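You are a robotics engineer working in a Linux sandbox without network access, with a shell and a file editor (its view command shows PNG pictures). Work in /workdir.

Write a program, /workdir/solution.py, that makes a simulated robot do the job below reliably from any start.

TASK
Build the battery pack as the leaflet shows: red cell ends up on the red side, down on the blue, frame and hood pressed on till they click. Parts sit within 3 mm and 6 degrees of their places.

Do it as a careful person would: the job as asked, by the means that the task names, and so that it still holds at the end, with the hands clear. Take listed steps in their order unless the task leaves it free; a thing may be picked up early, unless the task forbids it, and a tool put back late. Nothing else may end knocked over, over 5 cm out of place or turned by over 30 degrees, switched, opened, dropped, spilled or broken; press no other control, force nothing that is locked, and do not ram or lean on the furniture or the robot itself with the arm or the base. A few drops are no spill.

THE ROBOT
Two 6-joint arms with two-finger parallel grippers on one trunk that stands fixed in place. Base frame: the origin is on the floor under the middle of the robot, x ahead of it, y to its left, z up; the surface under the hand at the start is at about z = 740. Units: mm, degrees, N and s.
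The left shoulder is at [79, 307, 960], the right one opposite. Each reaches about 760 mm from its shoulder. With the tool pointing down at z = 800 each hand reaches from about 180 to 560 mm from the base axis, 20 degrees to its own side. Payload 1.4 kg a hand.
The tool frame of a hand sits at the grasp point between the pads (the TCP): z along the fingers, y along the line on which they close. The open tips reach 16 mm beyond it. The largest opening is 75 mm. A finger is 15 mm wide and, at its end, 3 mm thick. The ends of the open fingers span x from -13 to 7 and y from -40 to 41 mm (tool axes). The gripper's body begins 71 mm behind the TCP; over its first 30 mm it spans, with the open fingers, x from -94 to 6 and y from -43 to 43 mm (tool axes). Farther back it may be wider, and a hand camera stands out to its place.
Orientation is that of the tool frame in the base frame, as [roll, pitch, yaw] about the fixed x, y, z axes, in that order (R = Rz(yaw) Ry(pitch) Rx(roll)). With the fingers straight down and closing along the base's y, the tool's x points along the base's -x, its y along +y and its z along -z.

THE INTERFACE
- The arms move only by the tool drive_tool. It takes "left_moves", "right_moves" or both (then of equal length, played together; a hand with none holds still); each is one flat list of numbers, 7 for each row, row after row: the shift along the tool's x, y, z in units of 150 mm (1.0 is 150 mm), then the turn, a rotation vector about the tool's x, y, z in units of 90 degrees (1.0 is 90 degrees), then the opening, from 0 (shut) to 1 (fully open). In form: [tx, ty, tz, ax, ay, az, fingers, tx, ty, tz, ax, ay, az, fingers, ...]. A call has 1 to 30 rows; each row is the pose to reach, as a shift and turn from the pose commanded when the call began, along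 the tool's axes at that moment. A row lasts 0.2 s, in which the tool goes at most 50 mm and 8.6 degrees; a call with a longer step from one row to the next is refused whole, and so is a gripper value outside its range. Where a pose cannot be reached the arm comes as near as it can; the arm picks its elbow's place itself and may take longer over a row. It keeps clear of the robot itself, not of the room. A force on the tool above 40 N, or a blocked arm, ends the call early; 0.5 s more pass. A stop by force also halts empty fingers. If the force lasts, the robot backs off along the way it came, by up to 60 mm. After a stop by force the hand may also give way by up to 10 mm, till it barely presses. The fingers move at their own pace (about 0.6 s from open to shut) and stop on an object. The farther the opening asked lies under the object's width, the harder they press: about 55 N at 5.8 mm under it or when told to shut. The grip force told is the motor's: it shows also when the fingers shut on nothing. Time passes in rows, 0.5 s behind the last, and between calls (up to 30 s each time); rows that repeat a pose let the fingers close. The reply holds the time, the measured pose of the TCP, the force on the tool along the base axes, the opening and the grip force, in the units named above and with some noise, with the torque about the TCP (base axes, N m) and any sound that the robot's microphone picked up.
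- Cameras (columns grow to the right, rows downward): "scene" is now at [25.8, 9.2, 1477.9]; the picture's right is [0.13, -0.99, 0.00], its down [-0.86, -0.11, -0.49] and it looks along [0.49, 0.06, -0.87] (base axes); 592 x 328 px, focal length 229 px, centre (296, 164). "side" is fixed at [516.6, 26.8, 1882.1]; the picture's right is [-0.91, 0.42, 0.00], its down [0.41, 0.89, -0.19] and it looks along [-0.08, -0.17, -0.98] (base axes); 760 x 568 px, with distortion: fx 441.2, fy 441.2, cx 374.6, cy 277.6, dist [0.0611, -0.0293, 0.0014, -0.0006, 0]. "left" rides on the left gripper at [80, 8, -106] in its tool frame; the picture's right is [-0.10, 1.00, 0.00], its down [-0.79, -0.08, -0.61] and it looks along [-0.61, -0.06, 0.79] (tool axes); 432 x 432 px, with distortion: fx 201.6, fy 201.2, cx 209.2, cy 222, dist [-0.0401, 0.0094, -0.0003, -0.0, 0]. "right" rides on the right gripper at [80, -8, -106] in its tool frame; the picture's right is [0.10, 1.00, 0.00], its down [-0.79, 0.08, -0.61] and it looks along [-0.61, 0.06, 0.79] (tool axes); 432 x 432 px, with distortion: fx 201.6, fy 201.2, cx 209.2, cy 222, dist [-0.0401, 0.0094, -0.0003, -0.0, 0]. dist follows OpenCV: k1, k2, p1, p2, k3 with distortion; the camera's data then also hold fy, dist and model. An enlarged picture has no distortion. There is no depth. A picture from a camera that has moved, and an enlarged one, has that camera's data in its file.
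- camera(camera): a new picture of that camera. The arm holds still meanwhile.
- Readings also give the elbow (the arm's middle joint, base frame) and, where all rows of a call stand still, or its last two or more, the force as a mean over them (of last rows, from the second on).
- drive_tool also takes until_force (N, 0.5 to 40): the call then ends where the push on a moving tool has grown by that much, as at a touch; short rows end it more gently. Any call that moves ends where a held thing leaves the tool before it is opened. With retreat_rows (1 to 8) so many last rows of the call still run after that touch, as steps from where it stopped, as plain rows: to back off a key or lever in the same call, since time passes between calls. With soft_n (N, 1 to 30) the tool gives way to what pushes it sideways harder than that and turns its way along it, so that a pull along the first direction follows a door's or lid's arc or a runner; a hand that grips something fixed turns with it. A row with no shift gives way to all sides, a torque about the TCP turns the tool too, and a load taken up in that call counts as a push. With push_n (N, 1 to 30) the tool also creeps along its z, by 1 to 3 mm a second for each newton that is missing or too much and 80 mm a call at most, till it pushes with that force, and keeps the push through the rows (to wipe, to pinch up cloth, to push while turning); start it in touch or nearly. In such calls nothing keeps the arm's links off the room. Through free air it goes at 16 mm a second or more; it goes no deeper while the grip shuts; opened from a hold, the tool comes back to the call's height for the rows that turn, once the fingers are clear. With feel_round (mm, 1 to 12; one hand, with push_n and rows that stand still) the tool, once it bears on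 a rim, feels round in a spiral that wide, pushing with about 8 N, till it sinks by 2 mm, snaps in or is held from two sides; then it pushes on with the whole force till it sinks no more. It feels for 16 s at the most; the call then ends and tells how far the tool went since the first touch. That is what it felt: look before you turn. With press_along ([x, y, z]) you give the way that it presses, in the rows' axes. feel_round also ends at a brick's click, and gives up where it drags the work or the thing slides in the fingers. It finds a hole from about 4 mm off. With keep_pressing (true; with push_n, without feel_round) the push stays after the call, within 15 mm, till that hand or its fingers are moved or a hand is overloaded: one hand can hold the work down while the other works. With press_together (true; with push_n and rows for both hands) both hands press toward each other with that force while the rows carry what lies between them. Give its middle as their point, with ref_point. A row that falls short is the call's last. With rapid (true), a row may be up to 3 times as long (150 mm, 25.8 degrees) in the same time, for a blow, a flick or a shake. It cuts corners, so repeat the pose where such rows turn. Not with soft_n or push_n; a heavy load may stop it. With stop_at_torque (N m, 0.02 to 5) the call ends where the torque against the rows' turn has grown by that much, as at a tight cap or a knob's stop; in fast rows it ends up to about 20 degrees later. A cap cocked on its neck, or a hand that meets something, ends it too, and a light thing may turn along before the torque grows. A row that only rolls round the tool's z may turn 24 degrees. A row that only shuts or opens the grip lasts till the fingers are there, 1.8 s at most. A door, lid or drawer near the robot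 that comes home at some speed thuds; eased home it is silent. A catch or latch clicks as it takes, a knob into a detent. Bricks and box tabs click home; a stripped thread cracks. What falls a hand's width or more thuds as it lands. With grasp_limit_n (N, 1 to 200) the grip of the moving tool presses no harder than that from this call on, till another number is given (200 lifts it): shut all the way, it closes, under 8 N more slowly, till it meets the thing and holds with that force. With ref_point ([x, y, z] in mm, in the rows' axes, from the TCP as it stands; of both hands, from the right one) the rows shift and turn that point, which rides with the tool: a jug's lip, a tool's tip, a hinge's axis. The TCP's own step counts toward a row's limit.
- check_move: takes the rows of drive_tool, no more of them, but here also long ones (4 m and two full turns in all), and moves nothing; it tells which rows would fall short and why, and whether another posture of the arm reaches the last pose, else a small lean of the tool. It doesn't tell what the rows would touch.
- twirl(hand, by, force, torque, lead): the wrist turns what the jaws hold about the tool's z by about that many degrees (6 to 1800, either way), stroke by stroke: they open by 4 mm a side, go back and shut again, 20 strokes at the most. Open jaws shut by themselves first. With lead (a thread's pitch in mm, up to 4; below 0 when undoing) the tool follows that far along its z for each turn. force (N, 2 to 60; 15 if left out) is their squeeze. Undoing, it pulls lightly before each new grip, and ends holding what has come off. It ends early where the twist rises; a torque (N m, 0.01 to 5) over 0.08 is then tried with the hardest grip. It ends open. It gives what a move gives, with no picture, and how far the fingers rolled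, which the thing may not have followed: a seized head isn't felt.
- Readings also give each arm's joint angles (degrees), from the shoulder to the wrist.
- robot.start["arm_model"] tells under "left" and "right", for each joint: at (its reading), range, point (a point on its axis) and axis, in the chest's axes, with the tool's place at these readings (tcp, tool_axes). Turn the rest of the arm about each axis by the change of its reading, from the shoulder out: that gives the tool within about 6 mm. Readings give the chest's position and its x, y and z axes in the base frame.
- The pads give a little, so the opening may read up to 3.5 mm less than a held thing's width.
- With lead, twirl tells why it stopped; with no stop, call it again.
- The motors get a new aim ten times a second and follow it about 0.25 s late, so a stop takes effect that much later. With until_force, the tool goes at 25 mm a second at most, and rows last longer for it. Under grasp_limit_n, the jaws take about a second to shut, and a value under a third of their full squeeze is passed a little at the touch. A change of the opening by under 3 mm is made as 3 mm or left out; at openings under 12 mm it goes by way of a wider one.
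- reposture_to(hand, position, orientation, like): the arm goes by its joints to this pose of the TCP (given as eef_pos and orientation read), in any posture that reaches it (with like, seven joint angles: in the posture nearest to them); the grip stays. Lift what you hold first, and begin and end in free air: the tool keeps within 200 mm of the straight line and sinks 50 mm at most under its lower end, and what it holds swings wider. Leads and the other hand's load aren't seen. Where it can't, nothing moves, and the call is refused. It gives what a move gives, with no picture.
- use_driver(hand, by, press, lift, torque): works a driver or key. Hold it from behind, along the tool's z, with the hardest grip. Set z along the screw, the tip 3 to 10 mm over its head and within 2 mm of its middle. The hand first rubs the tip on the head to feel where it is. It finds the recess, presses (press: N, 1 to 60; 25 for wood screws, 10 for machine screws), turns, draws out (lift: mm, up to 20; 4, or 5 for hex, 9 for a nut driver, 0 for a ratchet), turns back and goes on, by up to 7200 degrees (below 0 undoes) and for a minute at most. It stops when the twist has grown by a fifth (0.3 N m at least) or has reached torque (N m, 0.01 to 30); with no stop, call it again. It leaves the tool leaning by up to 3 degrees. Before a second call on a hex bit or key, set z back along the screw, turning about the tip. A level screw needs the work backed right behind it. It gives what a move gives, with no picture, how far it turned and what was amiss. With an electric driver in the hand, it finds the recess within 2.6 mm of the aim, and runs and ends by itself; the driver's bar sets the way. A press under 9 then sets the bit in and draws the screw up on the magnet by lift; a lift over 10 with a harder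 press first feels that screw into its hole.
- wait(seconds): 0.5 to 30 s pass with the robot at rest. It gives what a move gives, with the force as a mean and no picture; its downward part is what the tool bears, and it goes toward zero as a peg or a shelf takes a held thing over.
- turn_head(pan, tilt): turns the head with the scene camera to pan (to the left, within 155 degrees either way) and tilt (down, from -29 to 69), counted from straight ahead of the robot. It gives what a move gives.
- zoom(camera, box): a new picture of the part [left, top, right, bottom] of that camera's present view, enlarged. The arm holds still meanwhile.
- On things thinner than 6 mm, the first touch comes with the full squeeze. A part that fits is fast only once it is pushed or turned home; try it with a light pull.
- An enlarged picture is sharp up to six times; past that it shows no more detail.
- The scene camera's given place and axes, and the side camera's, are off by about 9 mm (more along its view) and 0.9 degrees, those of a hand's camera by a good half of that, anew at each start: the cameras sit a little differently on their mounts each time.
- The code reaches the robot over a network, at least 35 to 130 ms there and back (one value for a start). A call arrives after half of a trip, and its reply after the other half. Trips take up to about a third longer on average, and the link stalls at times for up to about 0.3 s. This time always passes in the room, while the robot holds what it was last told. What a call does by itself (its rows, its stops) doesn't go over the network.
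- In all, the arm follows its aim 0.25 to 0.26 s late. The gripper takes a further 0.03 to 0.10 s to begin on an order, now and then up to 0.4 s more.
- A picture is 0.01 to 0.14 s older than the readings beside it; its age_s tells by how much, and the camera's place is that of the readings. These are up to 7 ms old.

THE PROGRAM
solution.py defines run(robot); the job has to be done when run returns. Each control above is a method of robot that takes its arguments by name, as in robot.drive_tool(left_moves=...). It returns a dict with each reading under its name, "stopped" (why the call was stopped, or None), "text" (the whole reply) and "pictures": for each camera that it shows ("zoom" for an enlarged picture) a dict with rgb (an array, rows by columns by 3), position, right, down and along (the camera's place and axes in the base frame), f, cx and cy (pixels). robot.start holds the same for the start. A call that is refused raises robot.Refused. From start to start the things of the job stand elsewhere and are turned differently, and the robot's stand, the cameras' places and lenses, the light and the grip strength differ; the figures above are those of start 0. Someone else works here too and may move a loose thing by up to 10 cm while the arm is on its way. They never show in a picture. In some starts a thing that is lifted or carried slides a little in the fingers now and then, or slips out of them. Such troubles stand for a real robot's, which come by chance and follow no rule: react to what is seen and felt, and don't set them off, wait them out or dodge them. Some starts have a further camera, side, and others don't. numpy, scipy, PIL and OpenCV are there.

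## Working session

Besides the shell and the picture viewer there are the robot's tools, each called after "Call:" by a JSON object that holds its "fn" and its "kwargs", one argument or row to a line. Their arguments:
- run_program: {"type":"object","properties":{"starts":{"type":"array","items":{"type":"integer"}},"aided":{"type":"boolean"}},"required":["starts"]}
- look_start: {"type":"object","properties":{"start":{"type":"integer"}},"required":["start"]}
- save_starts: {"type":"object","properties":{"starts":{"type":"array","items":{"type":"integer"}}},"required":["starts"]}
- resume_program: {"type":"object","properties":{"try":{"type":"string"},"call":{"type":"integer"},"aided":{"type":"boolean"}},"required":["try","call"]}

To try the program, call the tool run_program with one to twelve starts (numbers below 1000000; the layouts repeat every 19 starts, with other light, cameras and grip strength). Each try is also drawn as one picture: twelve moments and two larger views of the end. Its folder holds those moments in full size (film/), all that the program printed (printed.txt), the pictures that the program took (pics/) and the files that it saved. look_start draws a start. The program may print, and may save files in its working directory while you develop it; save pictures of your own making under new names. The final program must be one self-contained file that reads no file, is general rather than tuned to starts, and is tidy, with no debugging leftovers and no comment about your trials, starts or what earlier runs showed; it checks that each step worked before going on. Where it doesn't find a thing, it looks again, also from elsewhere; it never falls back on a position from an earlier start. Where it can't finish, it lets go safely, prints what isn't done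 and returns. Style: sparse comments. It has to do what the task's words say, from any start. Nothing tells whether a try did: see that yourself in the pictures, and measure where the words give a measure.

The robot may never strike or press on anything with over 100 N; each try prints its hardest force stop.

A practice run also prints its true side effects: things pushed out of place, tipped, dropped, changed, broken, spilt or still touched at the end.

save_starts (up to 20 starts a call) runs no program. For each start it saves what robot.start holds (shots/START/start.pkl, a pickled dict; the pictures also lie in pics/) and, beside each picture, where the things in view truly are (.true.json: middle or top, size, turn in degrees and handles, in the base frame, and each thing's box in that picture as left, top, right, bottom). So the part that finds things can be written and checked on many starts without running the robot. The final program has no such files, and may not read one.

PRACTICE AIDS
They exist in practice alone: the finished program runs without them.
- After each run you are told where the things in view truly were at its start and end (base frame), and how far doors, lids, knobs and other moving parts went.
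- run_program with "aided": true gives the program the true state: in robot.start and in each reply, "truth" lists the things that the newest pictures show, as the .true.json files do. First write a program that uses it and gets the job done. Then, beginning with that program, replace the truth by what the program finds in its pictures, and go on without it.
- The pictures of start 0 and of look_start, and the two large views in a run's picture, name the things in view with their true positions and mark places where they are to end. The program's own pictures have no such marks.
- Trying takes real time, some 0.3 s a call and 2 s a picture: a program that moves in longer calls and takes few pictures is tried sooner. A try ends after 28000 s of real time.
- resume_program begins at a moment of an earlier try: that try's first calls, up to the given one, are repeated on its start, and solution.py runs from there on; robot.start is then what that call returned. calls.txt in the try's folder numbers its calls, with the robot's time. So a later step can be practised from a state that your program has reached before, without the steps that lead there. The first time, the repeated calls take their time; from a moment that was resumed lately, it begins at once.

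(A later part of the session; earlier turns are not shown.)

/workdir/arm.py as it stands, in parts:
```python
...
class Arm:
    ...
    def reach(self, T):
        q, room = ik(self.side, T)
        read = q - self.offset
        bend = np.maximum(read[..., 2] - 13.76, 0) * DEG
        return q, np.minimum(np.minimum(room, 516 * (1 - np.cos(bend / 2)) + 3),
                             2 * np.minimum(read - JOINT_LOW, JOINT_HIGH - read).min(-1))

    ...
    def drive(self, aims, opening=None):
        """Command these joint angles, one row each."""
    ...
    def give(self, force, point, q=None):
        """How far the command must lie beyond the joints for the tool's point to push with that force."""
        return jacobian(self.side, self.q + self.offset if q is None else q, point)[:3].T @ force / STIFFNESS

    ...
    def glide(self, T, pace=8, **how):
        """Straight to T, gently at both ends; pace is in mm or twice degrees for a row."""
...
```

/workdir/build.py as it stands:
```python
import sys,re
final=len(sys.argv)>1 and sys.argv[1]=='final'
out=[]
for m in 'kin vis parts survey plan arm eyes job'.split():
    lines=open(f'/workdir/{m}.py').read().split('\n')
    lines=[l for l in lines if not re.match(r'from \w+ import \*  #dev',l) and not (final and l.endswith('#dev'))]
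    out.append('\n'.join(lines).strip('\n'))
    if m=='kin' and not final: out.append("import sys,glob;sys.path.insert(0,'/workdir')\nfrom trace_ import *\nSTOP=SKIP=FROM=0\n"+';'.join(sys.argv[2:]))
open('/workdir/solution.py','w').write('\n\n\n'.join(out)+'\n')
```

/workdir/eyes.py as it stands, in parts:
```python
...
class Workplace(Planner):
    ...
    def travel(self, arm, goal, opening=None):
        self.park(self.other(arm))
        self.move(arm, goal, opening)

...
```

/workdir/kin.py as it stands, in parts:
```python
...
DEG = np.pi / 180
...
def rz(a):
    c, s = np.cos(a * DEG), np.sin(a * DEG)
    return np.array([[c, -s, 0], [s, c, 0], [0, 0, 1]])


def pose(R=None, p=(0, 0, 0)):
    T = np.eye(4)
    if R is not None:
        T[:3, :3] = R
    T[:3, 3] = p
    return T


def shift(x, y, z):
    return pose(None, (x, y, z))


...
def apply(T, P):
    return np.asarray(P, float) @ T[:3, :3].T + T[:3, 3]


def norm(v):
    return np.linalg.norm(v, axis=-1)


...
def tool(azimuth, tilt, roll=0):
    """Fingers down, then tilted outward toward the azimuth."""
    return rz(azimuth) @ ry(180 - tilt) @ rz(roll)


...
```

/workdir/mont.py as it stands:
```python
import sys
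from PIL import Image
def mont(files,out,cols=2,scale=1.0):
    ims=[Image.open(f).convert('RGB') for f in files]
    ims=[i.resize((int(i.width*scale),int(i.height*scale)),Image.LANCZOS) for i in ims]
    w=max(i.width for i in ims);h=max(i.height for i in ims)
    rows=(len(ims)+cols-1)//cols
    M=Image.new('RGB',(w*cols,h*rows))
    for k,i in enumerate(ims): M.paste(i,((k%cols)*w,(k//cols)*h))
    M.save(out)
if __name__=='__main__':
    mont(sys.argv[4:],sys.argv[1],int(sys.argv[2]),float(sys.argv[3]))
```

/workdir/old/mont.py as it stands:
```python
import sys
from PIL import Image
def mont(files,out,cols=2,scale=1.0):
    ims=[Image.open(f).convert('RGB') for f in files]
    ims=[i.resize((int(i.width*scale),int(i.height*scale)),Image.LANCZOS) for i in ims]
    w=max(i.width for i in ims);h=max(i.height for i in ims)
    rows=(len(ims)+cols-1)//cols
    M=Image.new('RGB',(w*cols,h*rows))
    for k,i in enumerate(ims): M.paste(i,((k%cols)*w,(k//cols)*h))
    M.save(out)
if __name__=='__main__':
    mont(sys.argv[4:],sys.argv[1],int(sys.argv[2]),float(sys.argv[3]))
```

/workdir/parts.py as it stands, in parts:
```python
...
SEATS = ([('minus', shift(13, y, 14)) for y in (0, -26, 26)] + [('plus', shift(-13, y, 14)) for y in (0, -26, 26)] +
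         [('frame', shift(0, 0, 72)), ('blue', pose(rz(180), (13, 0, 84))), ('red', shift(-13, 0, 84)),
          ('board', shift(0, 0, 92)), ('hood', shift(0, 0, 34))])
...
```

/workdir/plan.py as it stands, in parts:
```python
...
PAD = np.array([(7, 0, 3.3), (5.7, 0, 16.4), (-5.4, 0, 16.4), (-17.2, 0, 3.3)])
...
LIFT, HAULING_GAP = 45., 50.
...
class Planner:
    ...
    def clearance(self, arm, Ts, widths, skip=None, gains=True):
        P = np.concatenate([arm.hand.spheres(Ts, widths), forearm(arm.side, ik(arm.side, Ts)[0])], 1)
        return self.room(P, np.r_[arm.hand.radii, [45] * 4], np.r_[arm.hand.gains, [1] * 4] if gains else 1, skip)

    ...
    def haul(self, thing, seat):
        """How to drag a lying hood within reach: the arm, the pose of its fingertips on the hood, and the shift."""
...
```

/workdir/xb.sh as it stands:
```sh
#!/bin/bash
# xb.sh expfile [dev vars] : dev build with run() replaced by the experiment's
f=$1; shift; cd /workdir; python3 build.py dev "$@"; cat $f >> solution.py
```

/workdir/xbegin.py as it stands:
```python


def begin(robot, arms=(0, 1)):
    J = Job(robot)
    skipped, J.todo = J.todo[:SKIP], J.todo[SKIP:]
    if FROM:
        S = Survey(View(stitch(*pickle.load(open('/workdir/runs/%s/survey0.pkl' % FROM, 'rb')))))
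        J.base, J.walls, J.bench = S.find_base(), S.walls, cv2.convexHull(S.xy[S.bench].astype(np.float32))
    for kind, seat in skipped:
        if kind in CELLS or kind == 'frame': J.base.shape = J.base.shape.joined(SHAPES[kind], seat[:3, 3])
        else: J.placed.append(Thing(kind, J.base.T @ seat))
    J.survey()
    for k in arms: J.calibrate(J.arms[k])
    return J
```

View /workdir/runs/022_start1/film.png

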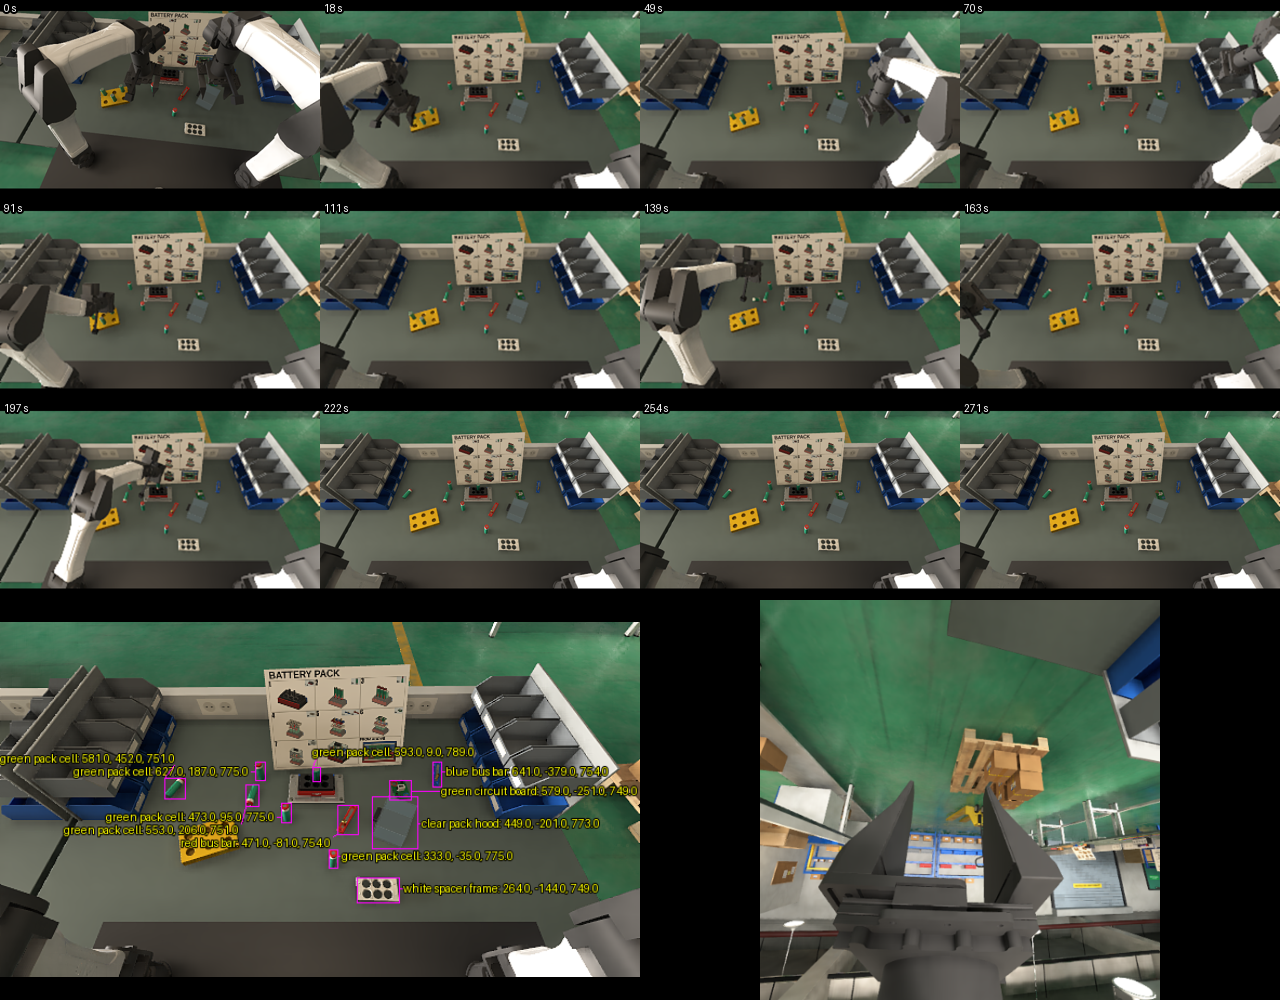

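```bash
cd /workdir && V="offset\|  mv \|LAG" ./lg 022_start4 DRAG | head -12; V="offset\|  mv \|LAG\| see .* q 0.[6789]" ./lg 022_start3 "INSERT frame" | grep -B14 -A12 TROUBLE; f=$(ls runs/022_start4/s/*hood* | head -3); python3 mont.py /tmp/m.png 3 0.8 $f
```

```text
DRAG right [5.07 73.97 49.65 -11.62 -0. -0. ] [-239.06 -21.22 0. ] [735.6]
 see 242 r hood q 0.47 moved [-2.51 -4.43 -1.69 -1.17 0.71 -0.31]
 see 243 r hood q 0.45 moved [-2.34 0.82 -0.28 -0.31 0.61 -0.5 ]
 servo [-0.29 -2.37 2.28] 0.63
 see 244 r hood q 0.43 moved [-16.33 36.67 7.82 11.15 1.88 0.96]
TAKE hood right final q [17.1 50.68 78.06 51.73 2.05 -82.97] cost 4.32 [773.0]
 see 245 r hood q 0.03 moved [-8.8 17.02 14.57 21.77 -1.33 -0.03]
TROUBLE the hood is not where it was [781.2]
survey [('hood', [787, -229], 90), ('holder', [554, 299], 0)]
DRAG right [5.13 73.94 51.59 -15.53 0. 0. ] [-239.04 -21.46 0. ] [794.4]
 see 246 r hood q 0.51 moved [-9.44 43.33 9.44 25.45 -3.33 1.53]
 see 247 r hood q 0.16 moved [1.86 -2.26 0.35 0.06 -0.07 -0.09]
 servo [-1.97 0.7 -3.81] 0.64
 servo [0.43 -0.4 0.92] 0.31
 sunk -0.51
 push 1 moved [-0.85 -2.24 -5.61] clicks 0
 inserted [0.54 0.76 -1.49 0.13 -0.56 -0.28] [0.4 0.3 -0.9]
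 seated 164 frame 0.69 [0.53 -0.57 0.88 -0.18 -0.15 -0.02]
PRESS frame right [12.22 53.28 62.41 30.47 3.62 5.38] [405.6]
 servo [2.11 -1.38 0.82] 0.55
 servo [-1.06 -0.83 -1.91] 0.19
 push 2 moved [0.19 0.88 0.65] clicks 0
 push 15 moved [0.86 -0.99 -0.07] clicks 0
 push 23 moved [1. 1.73 0.28] clicks 0
 TEXT 430.50 heard: snap
 TEXT 430.50 stopped in row 10 (right hand): the arm was blocked (hand on something outside); the commanded pose is now the measured one
TROUBLE the right arm was stopped: stopped in row 10 (right hand): the arm was blocked (hand on something outside); the commanded pose is now the measured one [430.5]
survey [('holder', [606, 51], 0), ('board', [504, -87], 0), ('blue', [550, -228], 0), ('red', [410, -204], 0), ('hood', [452, -508], 90)]
WATCH [-113.47 -192.39 235.62 1. ] [3. 39.49 63.23 48.49 -32.32 -45.97]
 seated 170 frame 0.81 [0.37 0.38 -0.31 0.12 -0.07 -0.03]
TAKE blue right final q [3.06 40.91 111.27 -15.31 -9.95 -10.36] cost 2.81 [482.7]
 servo [-0.37 -1.28 -0.48] 0.32
 servo [0.37 -0.27 1.08] 0.28
 gripped 7.40 9
INSERT blue q [11.24 45.81 77.11 14.24 10.85 11.41] [498.9]
WATCH [-185.16 226.7 251.27 1. ] [-29.32 40.39 61.5 38.14 17.2 14.04]
 servo [1.11 -2.92 -0. ] 0.34
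 servo [-3.06 -1.46 -0.97] 0.34
 servo [1.26 1.82 2.79] 0.93
```

View /tmp/m.png

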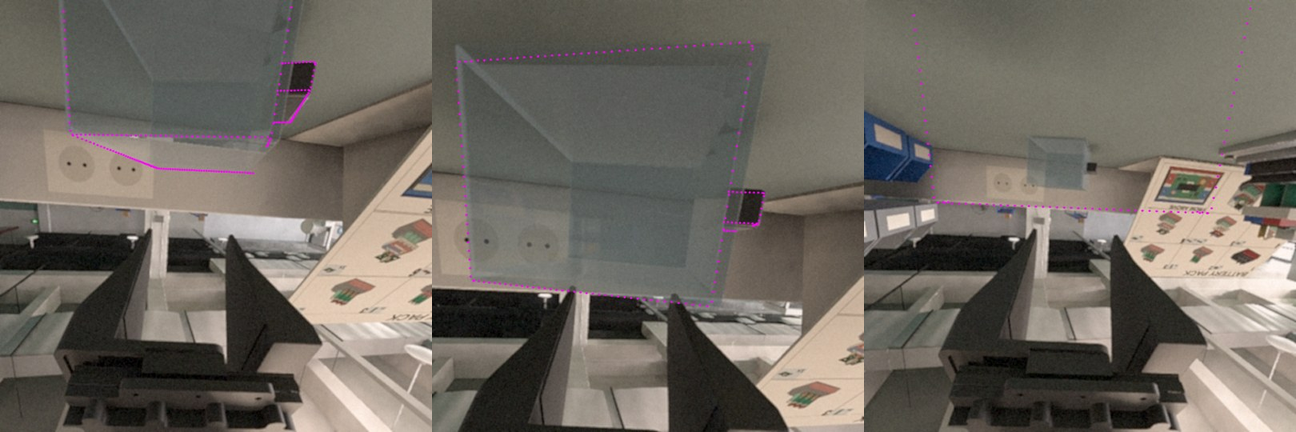

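```bash
cd /workdir && grep -n " 73[0-9]\.\| 72[5-9]\." runs/022_start4/calls.txt | tail -5; cat > x2.py <<'EOF'


def run(robot):
    J = begin(robot, (1,)); arm = J.arms[1]
    def where():
        r = robot.camera(camera='scene')
        return [(t['centre'], t['yaw'], t['tilt']) for t in r['truth'] if 'hood' in t['name']] if isinstance(r['truth'], list) else r['truth']
    hood = [t for t in J.loose if t.kind == 'hood'][0]
    log('hood', hood.centre, where())
    _, T, move = J.haul(hood, SEATS[-1][1])
    J.travel(arm, shift(0, 0, 45) @ T, HAULING_GAP)
    for F in (3, 5, 7, 9):
        arm.glide(shift(0, 0, 8) @ T, 5)
        arm.glide(T, 3, free=False)
        a = apply(arm.tcp, PAD[1])
        arm.drive([arm.q + arm.give((0, 0, -F * k), PAD[1]) for k in (.3, .6, 1, 1, 1)] + [arm.q + arm.give((0, 0, -2), PAD[1])] * 3)
        log('touch', apply(arm.tcp, PAD[1]) - a, a, arm.force)
        robot.camera(camera='right')
        arm.drive([arm.q] * 2)
        a = apply(arm.tcp, PAD[1])
        arm.haul(move / norm(move) * 30, F)
        log('F', F, 'hauled', apply(arm.tcp, PAD[1]) - a, arm.force)
        arm.glide(shift(0, 0, 25) @ arm.tcp, 5, free=False)
        w = where(); log('   hood', w)
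        arm.glide(shift(0, 0, 25) @ T, 5)
EOF
cat xbegin.py x2.py > /tmp/x.py; ./xb.sh /tmp/x.py SKIP=10 "FROM='022_start4'"
```

```text
399:399 730.3 s zoom
400:400 730.6 s zoom
401:401 732.4 s drive_tool
402:402 735.6 s drive_tool
403:403 735.8 s zoom
```

Call:
{"fn": "resume_program", "kwargs": {
  "try": "022_start4",
  "call": 403,
  "aided": true
}}

```text
start 4: the program ran to its end; ended at 869 s after 65 calls; force stops 0; side effects: none; picture: runs/023_start4/film.png
truly, at the start (base frame, mm): green pack cell middle [529.0, 118.0, 775.0], turned -177.0 degrees; green pack cell middle [580.0, 427.0, 775.0], turned 128.0 degrees; green pack cell middle [412.0, 242.0, 775.0], turned 25.0 degrees; green pack cell middle [558.0, 258.0, 779.0], turned -98.0 degrees; green pack cell middle [515.0, 315.0, 779.0], turned -98.0 degrees; green pack cell middle [572.0, 357.0, 779.0], turned -98.0 degrees; red bus bar middle [674.0, -107.0, 754.0], turned 80.0 degrees; blue bus bar middle [335.0, -341.0, 754.0], turned 143.0 degrees; green circuit board middle [502.0, 27.0, 749.0], turned 95.0 degrees; white spacer frame middle [399.0, 108.0, 749.0], turned 55.0 degrees; clear pack hood middle [784.0, -212.0, 773.0], turned -161.0 degrees; yellow cell holder middle [540.0, 311.0, 751.0], turned -98.0 degrees; thing middle [571.0, 665.0, 778.0], turned -90.0 degrees; pack base middle [630.0, 60.0, 781.0], turned -90.0 degrees
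truly, at the end (base frame, mm): green pack cell middle [617.0, 33.0, 789.0], turned 169.0 degrees; green pack cell middle [617.0, 59.0, 789.0], turned 98.0 degrees; green pack cell middle [617.0, 85.0, 789.0], turned 14.0 degrees; green pack cell middle [643.0, 85.0, 789.0], turned -107.0 degrees; green pack cell middle [643.0, 59.0, 789.0], turned -124.0 degrees; green pack cell middle [643.0, 33.0, 789.0], turned -121.0 degrees; red bus bar middle [617.0, 59.0, 838.0], turned -90.0 degrees; blue bus bar middle [643.0, 59.0, 838.0], turned -90.0 degrees; green circuit board middle [629.0, 60.0, 842.0], turned -89.0 degrees; white spacer frame middle [629.0, 59.0, 822.0], turned 90.0 degrees; clear pack hood middle [784.0, -212.0, 773.0], turned -161.0 degrees; pack base middle [629.0, 59.0, 781.0], turned -90.0 degrees; thing middle [783.0, -544.0, 778.0], turned -90.0 degrees; thing middle [678.0, -545.0, 779.0], turned -90.0 degrees; thing middle [889.0, -545.0, 779.0], turned -90.0 degrees; battery pack leaflet middle [855.0, 151.0, 873.0], turned -89.0 degrees
```

```bash
cd /workdir && V="offset\|LAG" ./lg 023 "^hood" | head -60; ls runs/023_start4/pics | grep right.png; python3 mont.py /tmp/m.png 3 0.9 $(ls runs/023_start4/pics/*right.png | tail -3)
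```

```text
hood [788.41 -218.65 772.5 ] [([784.0, -212.0, 773.0], -161.0, 90)]
 mv r dq [-25.81 13.82 -0.1 -56.59 12.47 47.43] err [-0.14 -0.71 0.45 -0.29 0.21 0.13] lag [-0.1 1.05 -0.12 -0.11 0.14 0.16]
 mv r dq [0.14 4.87 -0.13 -4.2 -0.21 -0.13] err [0.16 -0.35 0.27 -0.04 -0.13 -0.26] lag [0.15 0.91 -0.32 -0.28 -0.15 -0.01]
 mv r dq [-0.16 1.38 -0.46 -0.8 0.13 0.26] err [-0.06 -0.04 -0. 0.1 0.28 0.18] lag [-0.14 0.7 -0.12 -0.4 0.01 0.07]
touch [-0.42 -0.15 -1.17] [790.55 -225.28 805.19] [-1. -0.14 1.6 ]
F 3 hauled [-28.5 -3.4 -1.16] [0.5 0.4 -0.6]
 mv r dq [-0. -3.21 0.22 2.99 -0. -0. ] err [0.05 0.48 -0.01 0.53 0.15 -0.02] lag [0.03 -1.05 -0.12 -0.11 0.09 0.25]
 hood [([784.0, -212.0, 773.0], -161.0, 90)]
 mv r dq [0.05 7.67 -16.7 8.14 -0.27 0.34] err [0.02 -0.15 0.28 0.12 -0.02 0.06] lag [-0.04 0.81 -0.41 0.3 -0.22 0.19]
 mv r dq [-0.02 2.18 -0.38 -2.06 0.02 -0.06] err [-0.08 -0.28 0.15 0.58 -0.32 -0. ] lag [0.06 0.98 -0.36 -0.89 0.07 -0.2 ]
 mv r dq [0.08 1.3 -0.34 -1.42 0.32 0. ] err [0.09 0.08 -0.3 0.4 -0.22 -0.15] lag [0.17 0.71 0.05 -0.88 0.51 -0.05]
touch [-0.41 -1.01 -0.94] [790.35 -222.04 804.95] [-0.26 -0.19 1.53]
F 5 hauled [-29.33 -4.6 -0.15] [1.3 1.1 -0.4]
 mv r dq [-0. -3.21 0.2 3. -0. 0. ] err [0.11 0.52 -0.05 0.03 0.01 -0.02] lag [-0.02 -1.09 -0.21 0.36 -0.14 0.09]
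 hood [([784.0, -212.0, 773.0], -161.0, 90)]
 mv r dq [-0.14 7.92 -17.13 8.71 -0.19 0.55] err [-0.08 -0.18 0.43 -0.18 -0.11 -0.05] lag [-0.12 0.97 -0.69 0.57 -0.13 0.28]
 mv r dq [0.08 2.22 -0.53 -1.75 0.11 0.05] err [0.15 -0.08 -0.26 0.4 0.02 -0.04] lag [0.11 0.92 -0.13 -0.88 0.27 0.24]
 mv r dq [-0.15 1.1 0.06 -1.23 -0.02 0.04] err [-0.05 0.02 -0.05 0.1 0.22 -0.04] lag [-0.12 0.85 0.24 -0.7 0.07 0.24]
touch [-0.46 -0.73 -0.9 ] [790.55 -225.18 804.79] [0.73 -0.05 1.85]
F 7 hauled [-30.21 -3.94 -1.46] [1.9 0.1 -0.3]
 mv r dq [-0. -3.2 0.18 3.01 -0. -0. ] err [0.07 0.8 -0.14 0.23 0.06 0.03] lag [-0.07 -1.38 -0.17 0.21 -0.27 0.1 ]
 hood [([784.0, -212.0, 773.0], -161.0, 90)]
 mv r dq [-0.09 7.71 -17. 8.08 -0.87 0.72] err [-0.03 0.07 0.08 0.11 0.13 0.01] lag [-0.14 0.79 -0.39 0.34 -0.34 0.24]
 mv r dq [0.03 1.96 -0.18 -2.04 -0.13 -0.01] err [-0.11 0.06 -0.36 0.64 0.13 0.18] lag [-0.07 0.79 0.02 -1.25 -0.37 0.07]
 mv r dq [0.11 0.97 0.16 -1.48 -0.13 -0.18] err [0.02 0.04 0.01 -0.3 -0.13 0.09] lag [0.2 0.79 0.18 -0.5 -0.2 -0.29]
touch [0.23 -1.38 -1.45] [790.96 -223.04 805.63] [-1.14 -0.19 2.43]
F 9 hauled [-30.39 -3.09 -0.79] [1.2 0.9 0.1]
 mv r dq [0. -3.25 0.28 2.97 0. 0. ] err [-0.05 0.63 -0.19 0.06 0.04 0.02] lag [0.01 -1.2 0.39 0.35 -0.12 0.22]
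 hood [([784.0, -212.0, 773.0], -161.0, 90)]
 mv r dq [0.15 7.76 -17.6 9.93 -0.03 0.65] err [0.13 0.08 0.11 0.08 -0.01 0.03] lag [0.09 0.75 -0.34 0.34 -0.09 0.22]
454_right.png
486_right.png
495_right.png
504_right.png
513_right.png
```

View /tmp/m.png

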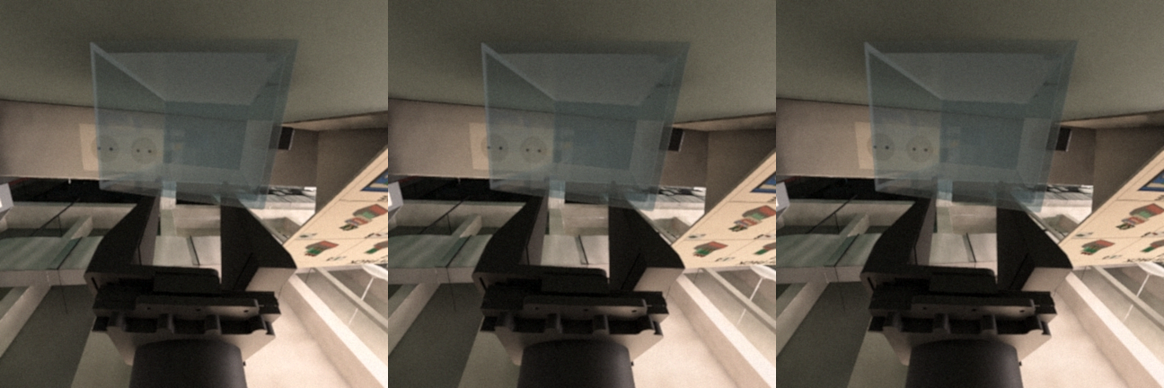

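```bash
cd /workdir
cat > x2.py <<'EOF'


def run(robot):
    J = begin(robot, (1,)); arm = J.arms[1]
    def where():
        r = robot.camera(camera='scene')
        return [(t['centre'], t['yaw'], t['tilt']) for t in r['truth'] if 'hood' in t['name']]
    hood = [t for t in J.loose if t.kind == 'hood'][0]
    log('hood', hood.centre, where())
    spot = apply(hood.T, (0, 0, 42)) + (0, 0, 32.5); az = np.arctan2(spot[1] + 300, spot[0] - 60) / DEG
    move = rz(az) @ (-25, 0, 0); w0 = np.array(where()[0][0]); first = True
    for roll, F in ((18, 3), (18, 6), (35, 3), (35, 6), (50, 4)):
        w = np.array(where()[0][0]); pt = np.array([5.7, 37.5, 16.4])
        R = tool(az, 68, roll); T = pose(R, spot + (w - w0) - rz(az) @ (5, 0, 0) - R @ pt)
        log('try', roll, F, arm.reach(T), J.clearance(arm, T[None], np.array([75.]), hood))
        if first: J.travel(arm, shift(0, 0, 55) @ T, 75); first = False
        arm.glide(shift(0, 0, 45) @ T, 6)
        arm.glide(shift(0, 0, 8) @ T, 5)
        arm.glide(T, 3, free=False)
        a = apply(arm.tcp, pt)
        PAD[1] = pt
        robot.camera(camera='right')
        arm.haul(move, F)
        log('F', F, 'hauled', apply(arm.tcp, pt) - a, arm.force)
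        arm.glide(shift(0, 0, 45) @ arm.tcp, 5, free=False)
        log('   hood', where())
EOF
cat xbegin.py x2.py > /tmp/x.py; ./xb.sh /tmp/x.py SKIP=10 "FROM='022_start4'"
```

```text
(no output)
```

Call:
{"fn": "resume_program", "kwargs": {
  "try": "022_start4",
  "call": 403,
  "aided": true
}}

```text
start 4: the program ran to its end; ended at 876 s after 70 calls; force stops 0; side effects: none; picture: runs/024_start4/film.png
truly, at the start (base frame, mm): green pack cell middle [529.0, 118.0, 775.0], turned -177.0 degrees; green pack cell middle [580.0, 427.0, 775.0], turned 128.0 degrees; green pack cell middle [412.0, 242.0, 775.0], turned 25.0 degrees; green pack cell middle [558.0, 258.0, 779.0], turned -98.0 degrees; green pack cell middle [515.0, 315.0, 779.0], turned -98.0 degrees; green pack cell middle [572.0, 357.0, 779.0], turned -98.0 degrees; red bus bar middle [674.0, -107.0, 754.0], turned 80.0 degrees; blue bus bar middle [335.0, -341.0, 754.0], turned 143.0 degrees; green circuit board middle [502.0, 27.0, 749.0], turned 95.0 degrees; white spacer frame middle [399.0, 108.0, 749.0], turned 55.0 degrees; clear pack hood middle [784.0, -212.0, 773.0], turned -161.0 degrees; yellow cell holder middle [540.0, 311.0, 751.0], turned -98.0 degrees; thing middle [571.0, 665.0, 778.0], turned -90.0 degrees; pack base middle [630.0, 60.0, 781.0], turned -90.0 degrees
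truly, at the end (base frame, mm): green pack cell middle [617.0, 33.0, 789.0], turned 169.0 degrees; green pack cell middle [617.0, 59.0, 789.0], turned 98.0 degrees; green pack cell middle [617.0, 85.0, 789.0], turned 14.0 degrees; green pack cell middle [643.0, 33.0, 789.0], turned -121.0 degrees; red bus bar middle [617.0, 59.0, 838.0], turned -90.0 degrees; blue bus bar middle [643.0, 59.0, 838.0], turned -90.0 degrees; green circuit board middle [629.0, 60.0, 842.0], turned -89.0 degrees; white spacer frame middle [629.0, 59.0, 822.0], turned 90.0 degrees; clear pack hood middle [720.0, -215.0, 773.0], turned -166.0 degrees; thing middle [678.0, -545.0, 779.0], turned -90.0 degrees; thing middle [783.0, -544.0, 778.0], turned -90.0 degrees; thing middle [569.0, -545.0, 779.0], turned -90.0 degrees; pack base middle [629.0, 59.0, 781.0], turned -90.0 degrees; thing middle [889.0, -545.0, 779.0], turned -90.0 degrees; battery pack leaflet middle [855.0, 151.0, 873.0], turned -89.0 degrees
```

```bash
cd /workdir && ./lg 024 "^hood" | head -60
```

```text
hood [788.32 -218.57 772.5 ] [([784.0, -212.0, 773.0], -161.0, 90)]
try 18 3 (array([0.73, 74.43, 51.83, -14.18, -4.71, 16.09]), np.float64(28.211262321658694)) [10.96]
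F 3 hauled [-25.48 -1.97 -4.06] [0.4 0.4 -0.8]
 hood [([784.0, -212.0, 773.0], -161.0, 90)]
try 18 6 (array([0.73, 74.43, 51.83, -14.18, -4.71, 16.09]), np.float64(28.211262321658694)) [10.96]
F 6 hauled [-25.25 -1.05 -0.89] [-0.7 0.1 0. ]
 hood [([784.0, -212.0, 773.0], -161.0, 90)]
try 35 3 (array([-0.15, 74.89, 54.65, -17.43, -5.52, 32.76]), np.float64(32.494718254106715)) [8.01]
F 3 hauled [-24.6 -1.38 -3.34] [1.9 -0.7 -0.2]
 hood [([764.0, -212.0, 773.0], -163.0, 90)]
try 35 6 (array([-0.15, 69.65, 65.86, -23.4 , -5.53, 32.76]), np.float64(52.41990316661986)) [8.01]
F 6 hauled [-24.28 -1.82 -1.24] [0.5 1.9 -0.3]
 hood [([742.0, -214.0, 773.0], -164.0, 90)]
try 50 4 (array([-0.77, 66.15, 77.71, -31.72, -6.1 , 47.53]), np.float64(78.27297435505255)) [11.44]
F 4 hauled [-25.39 -1.45 -4.14] [0.5 0. -0.5]
 hood [([720.0, -215.0, 773.0], -166.0, 90)]
```

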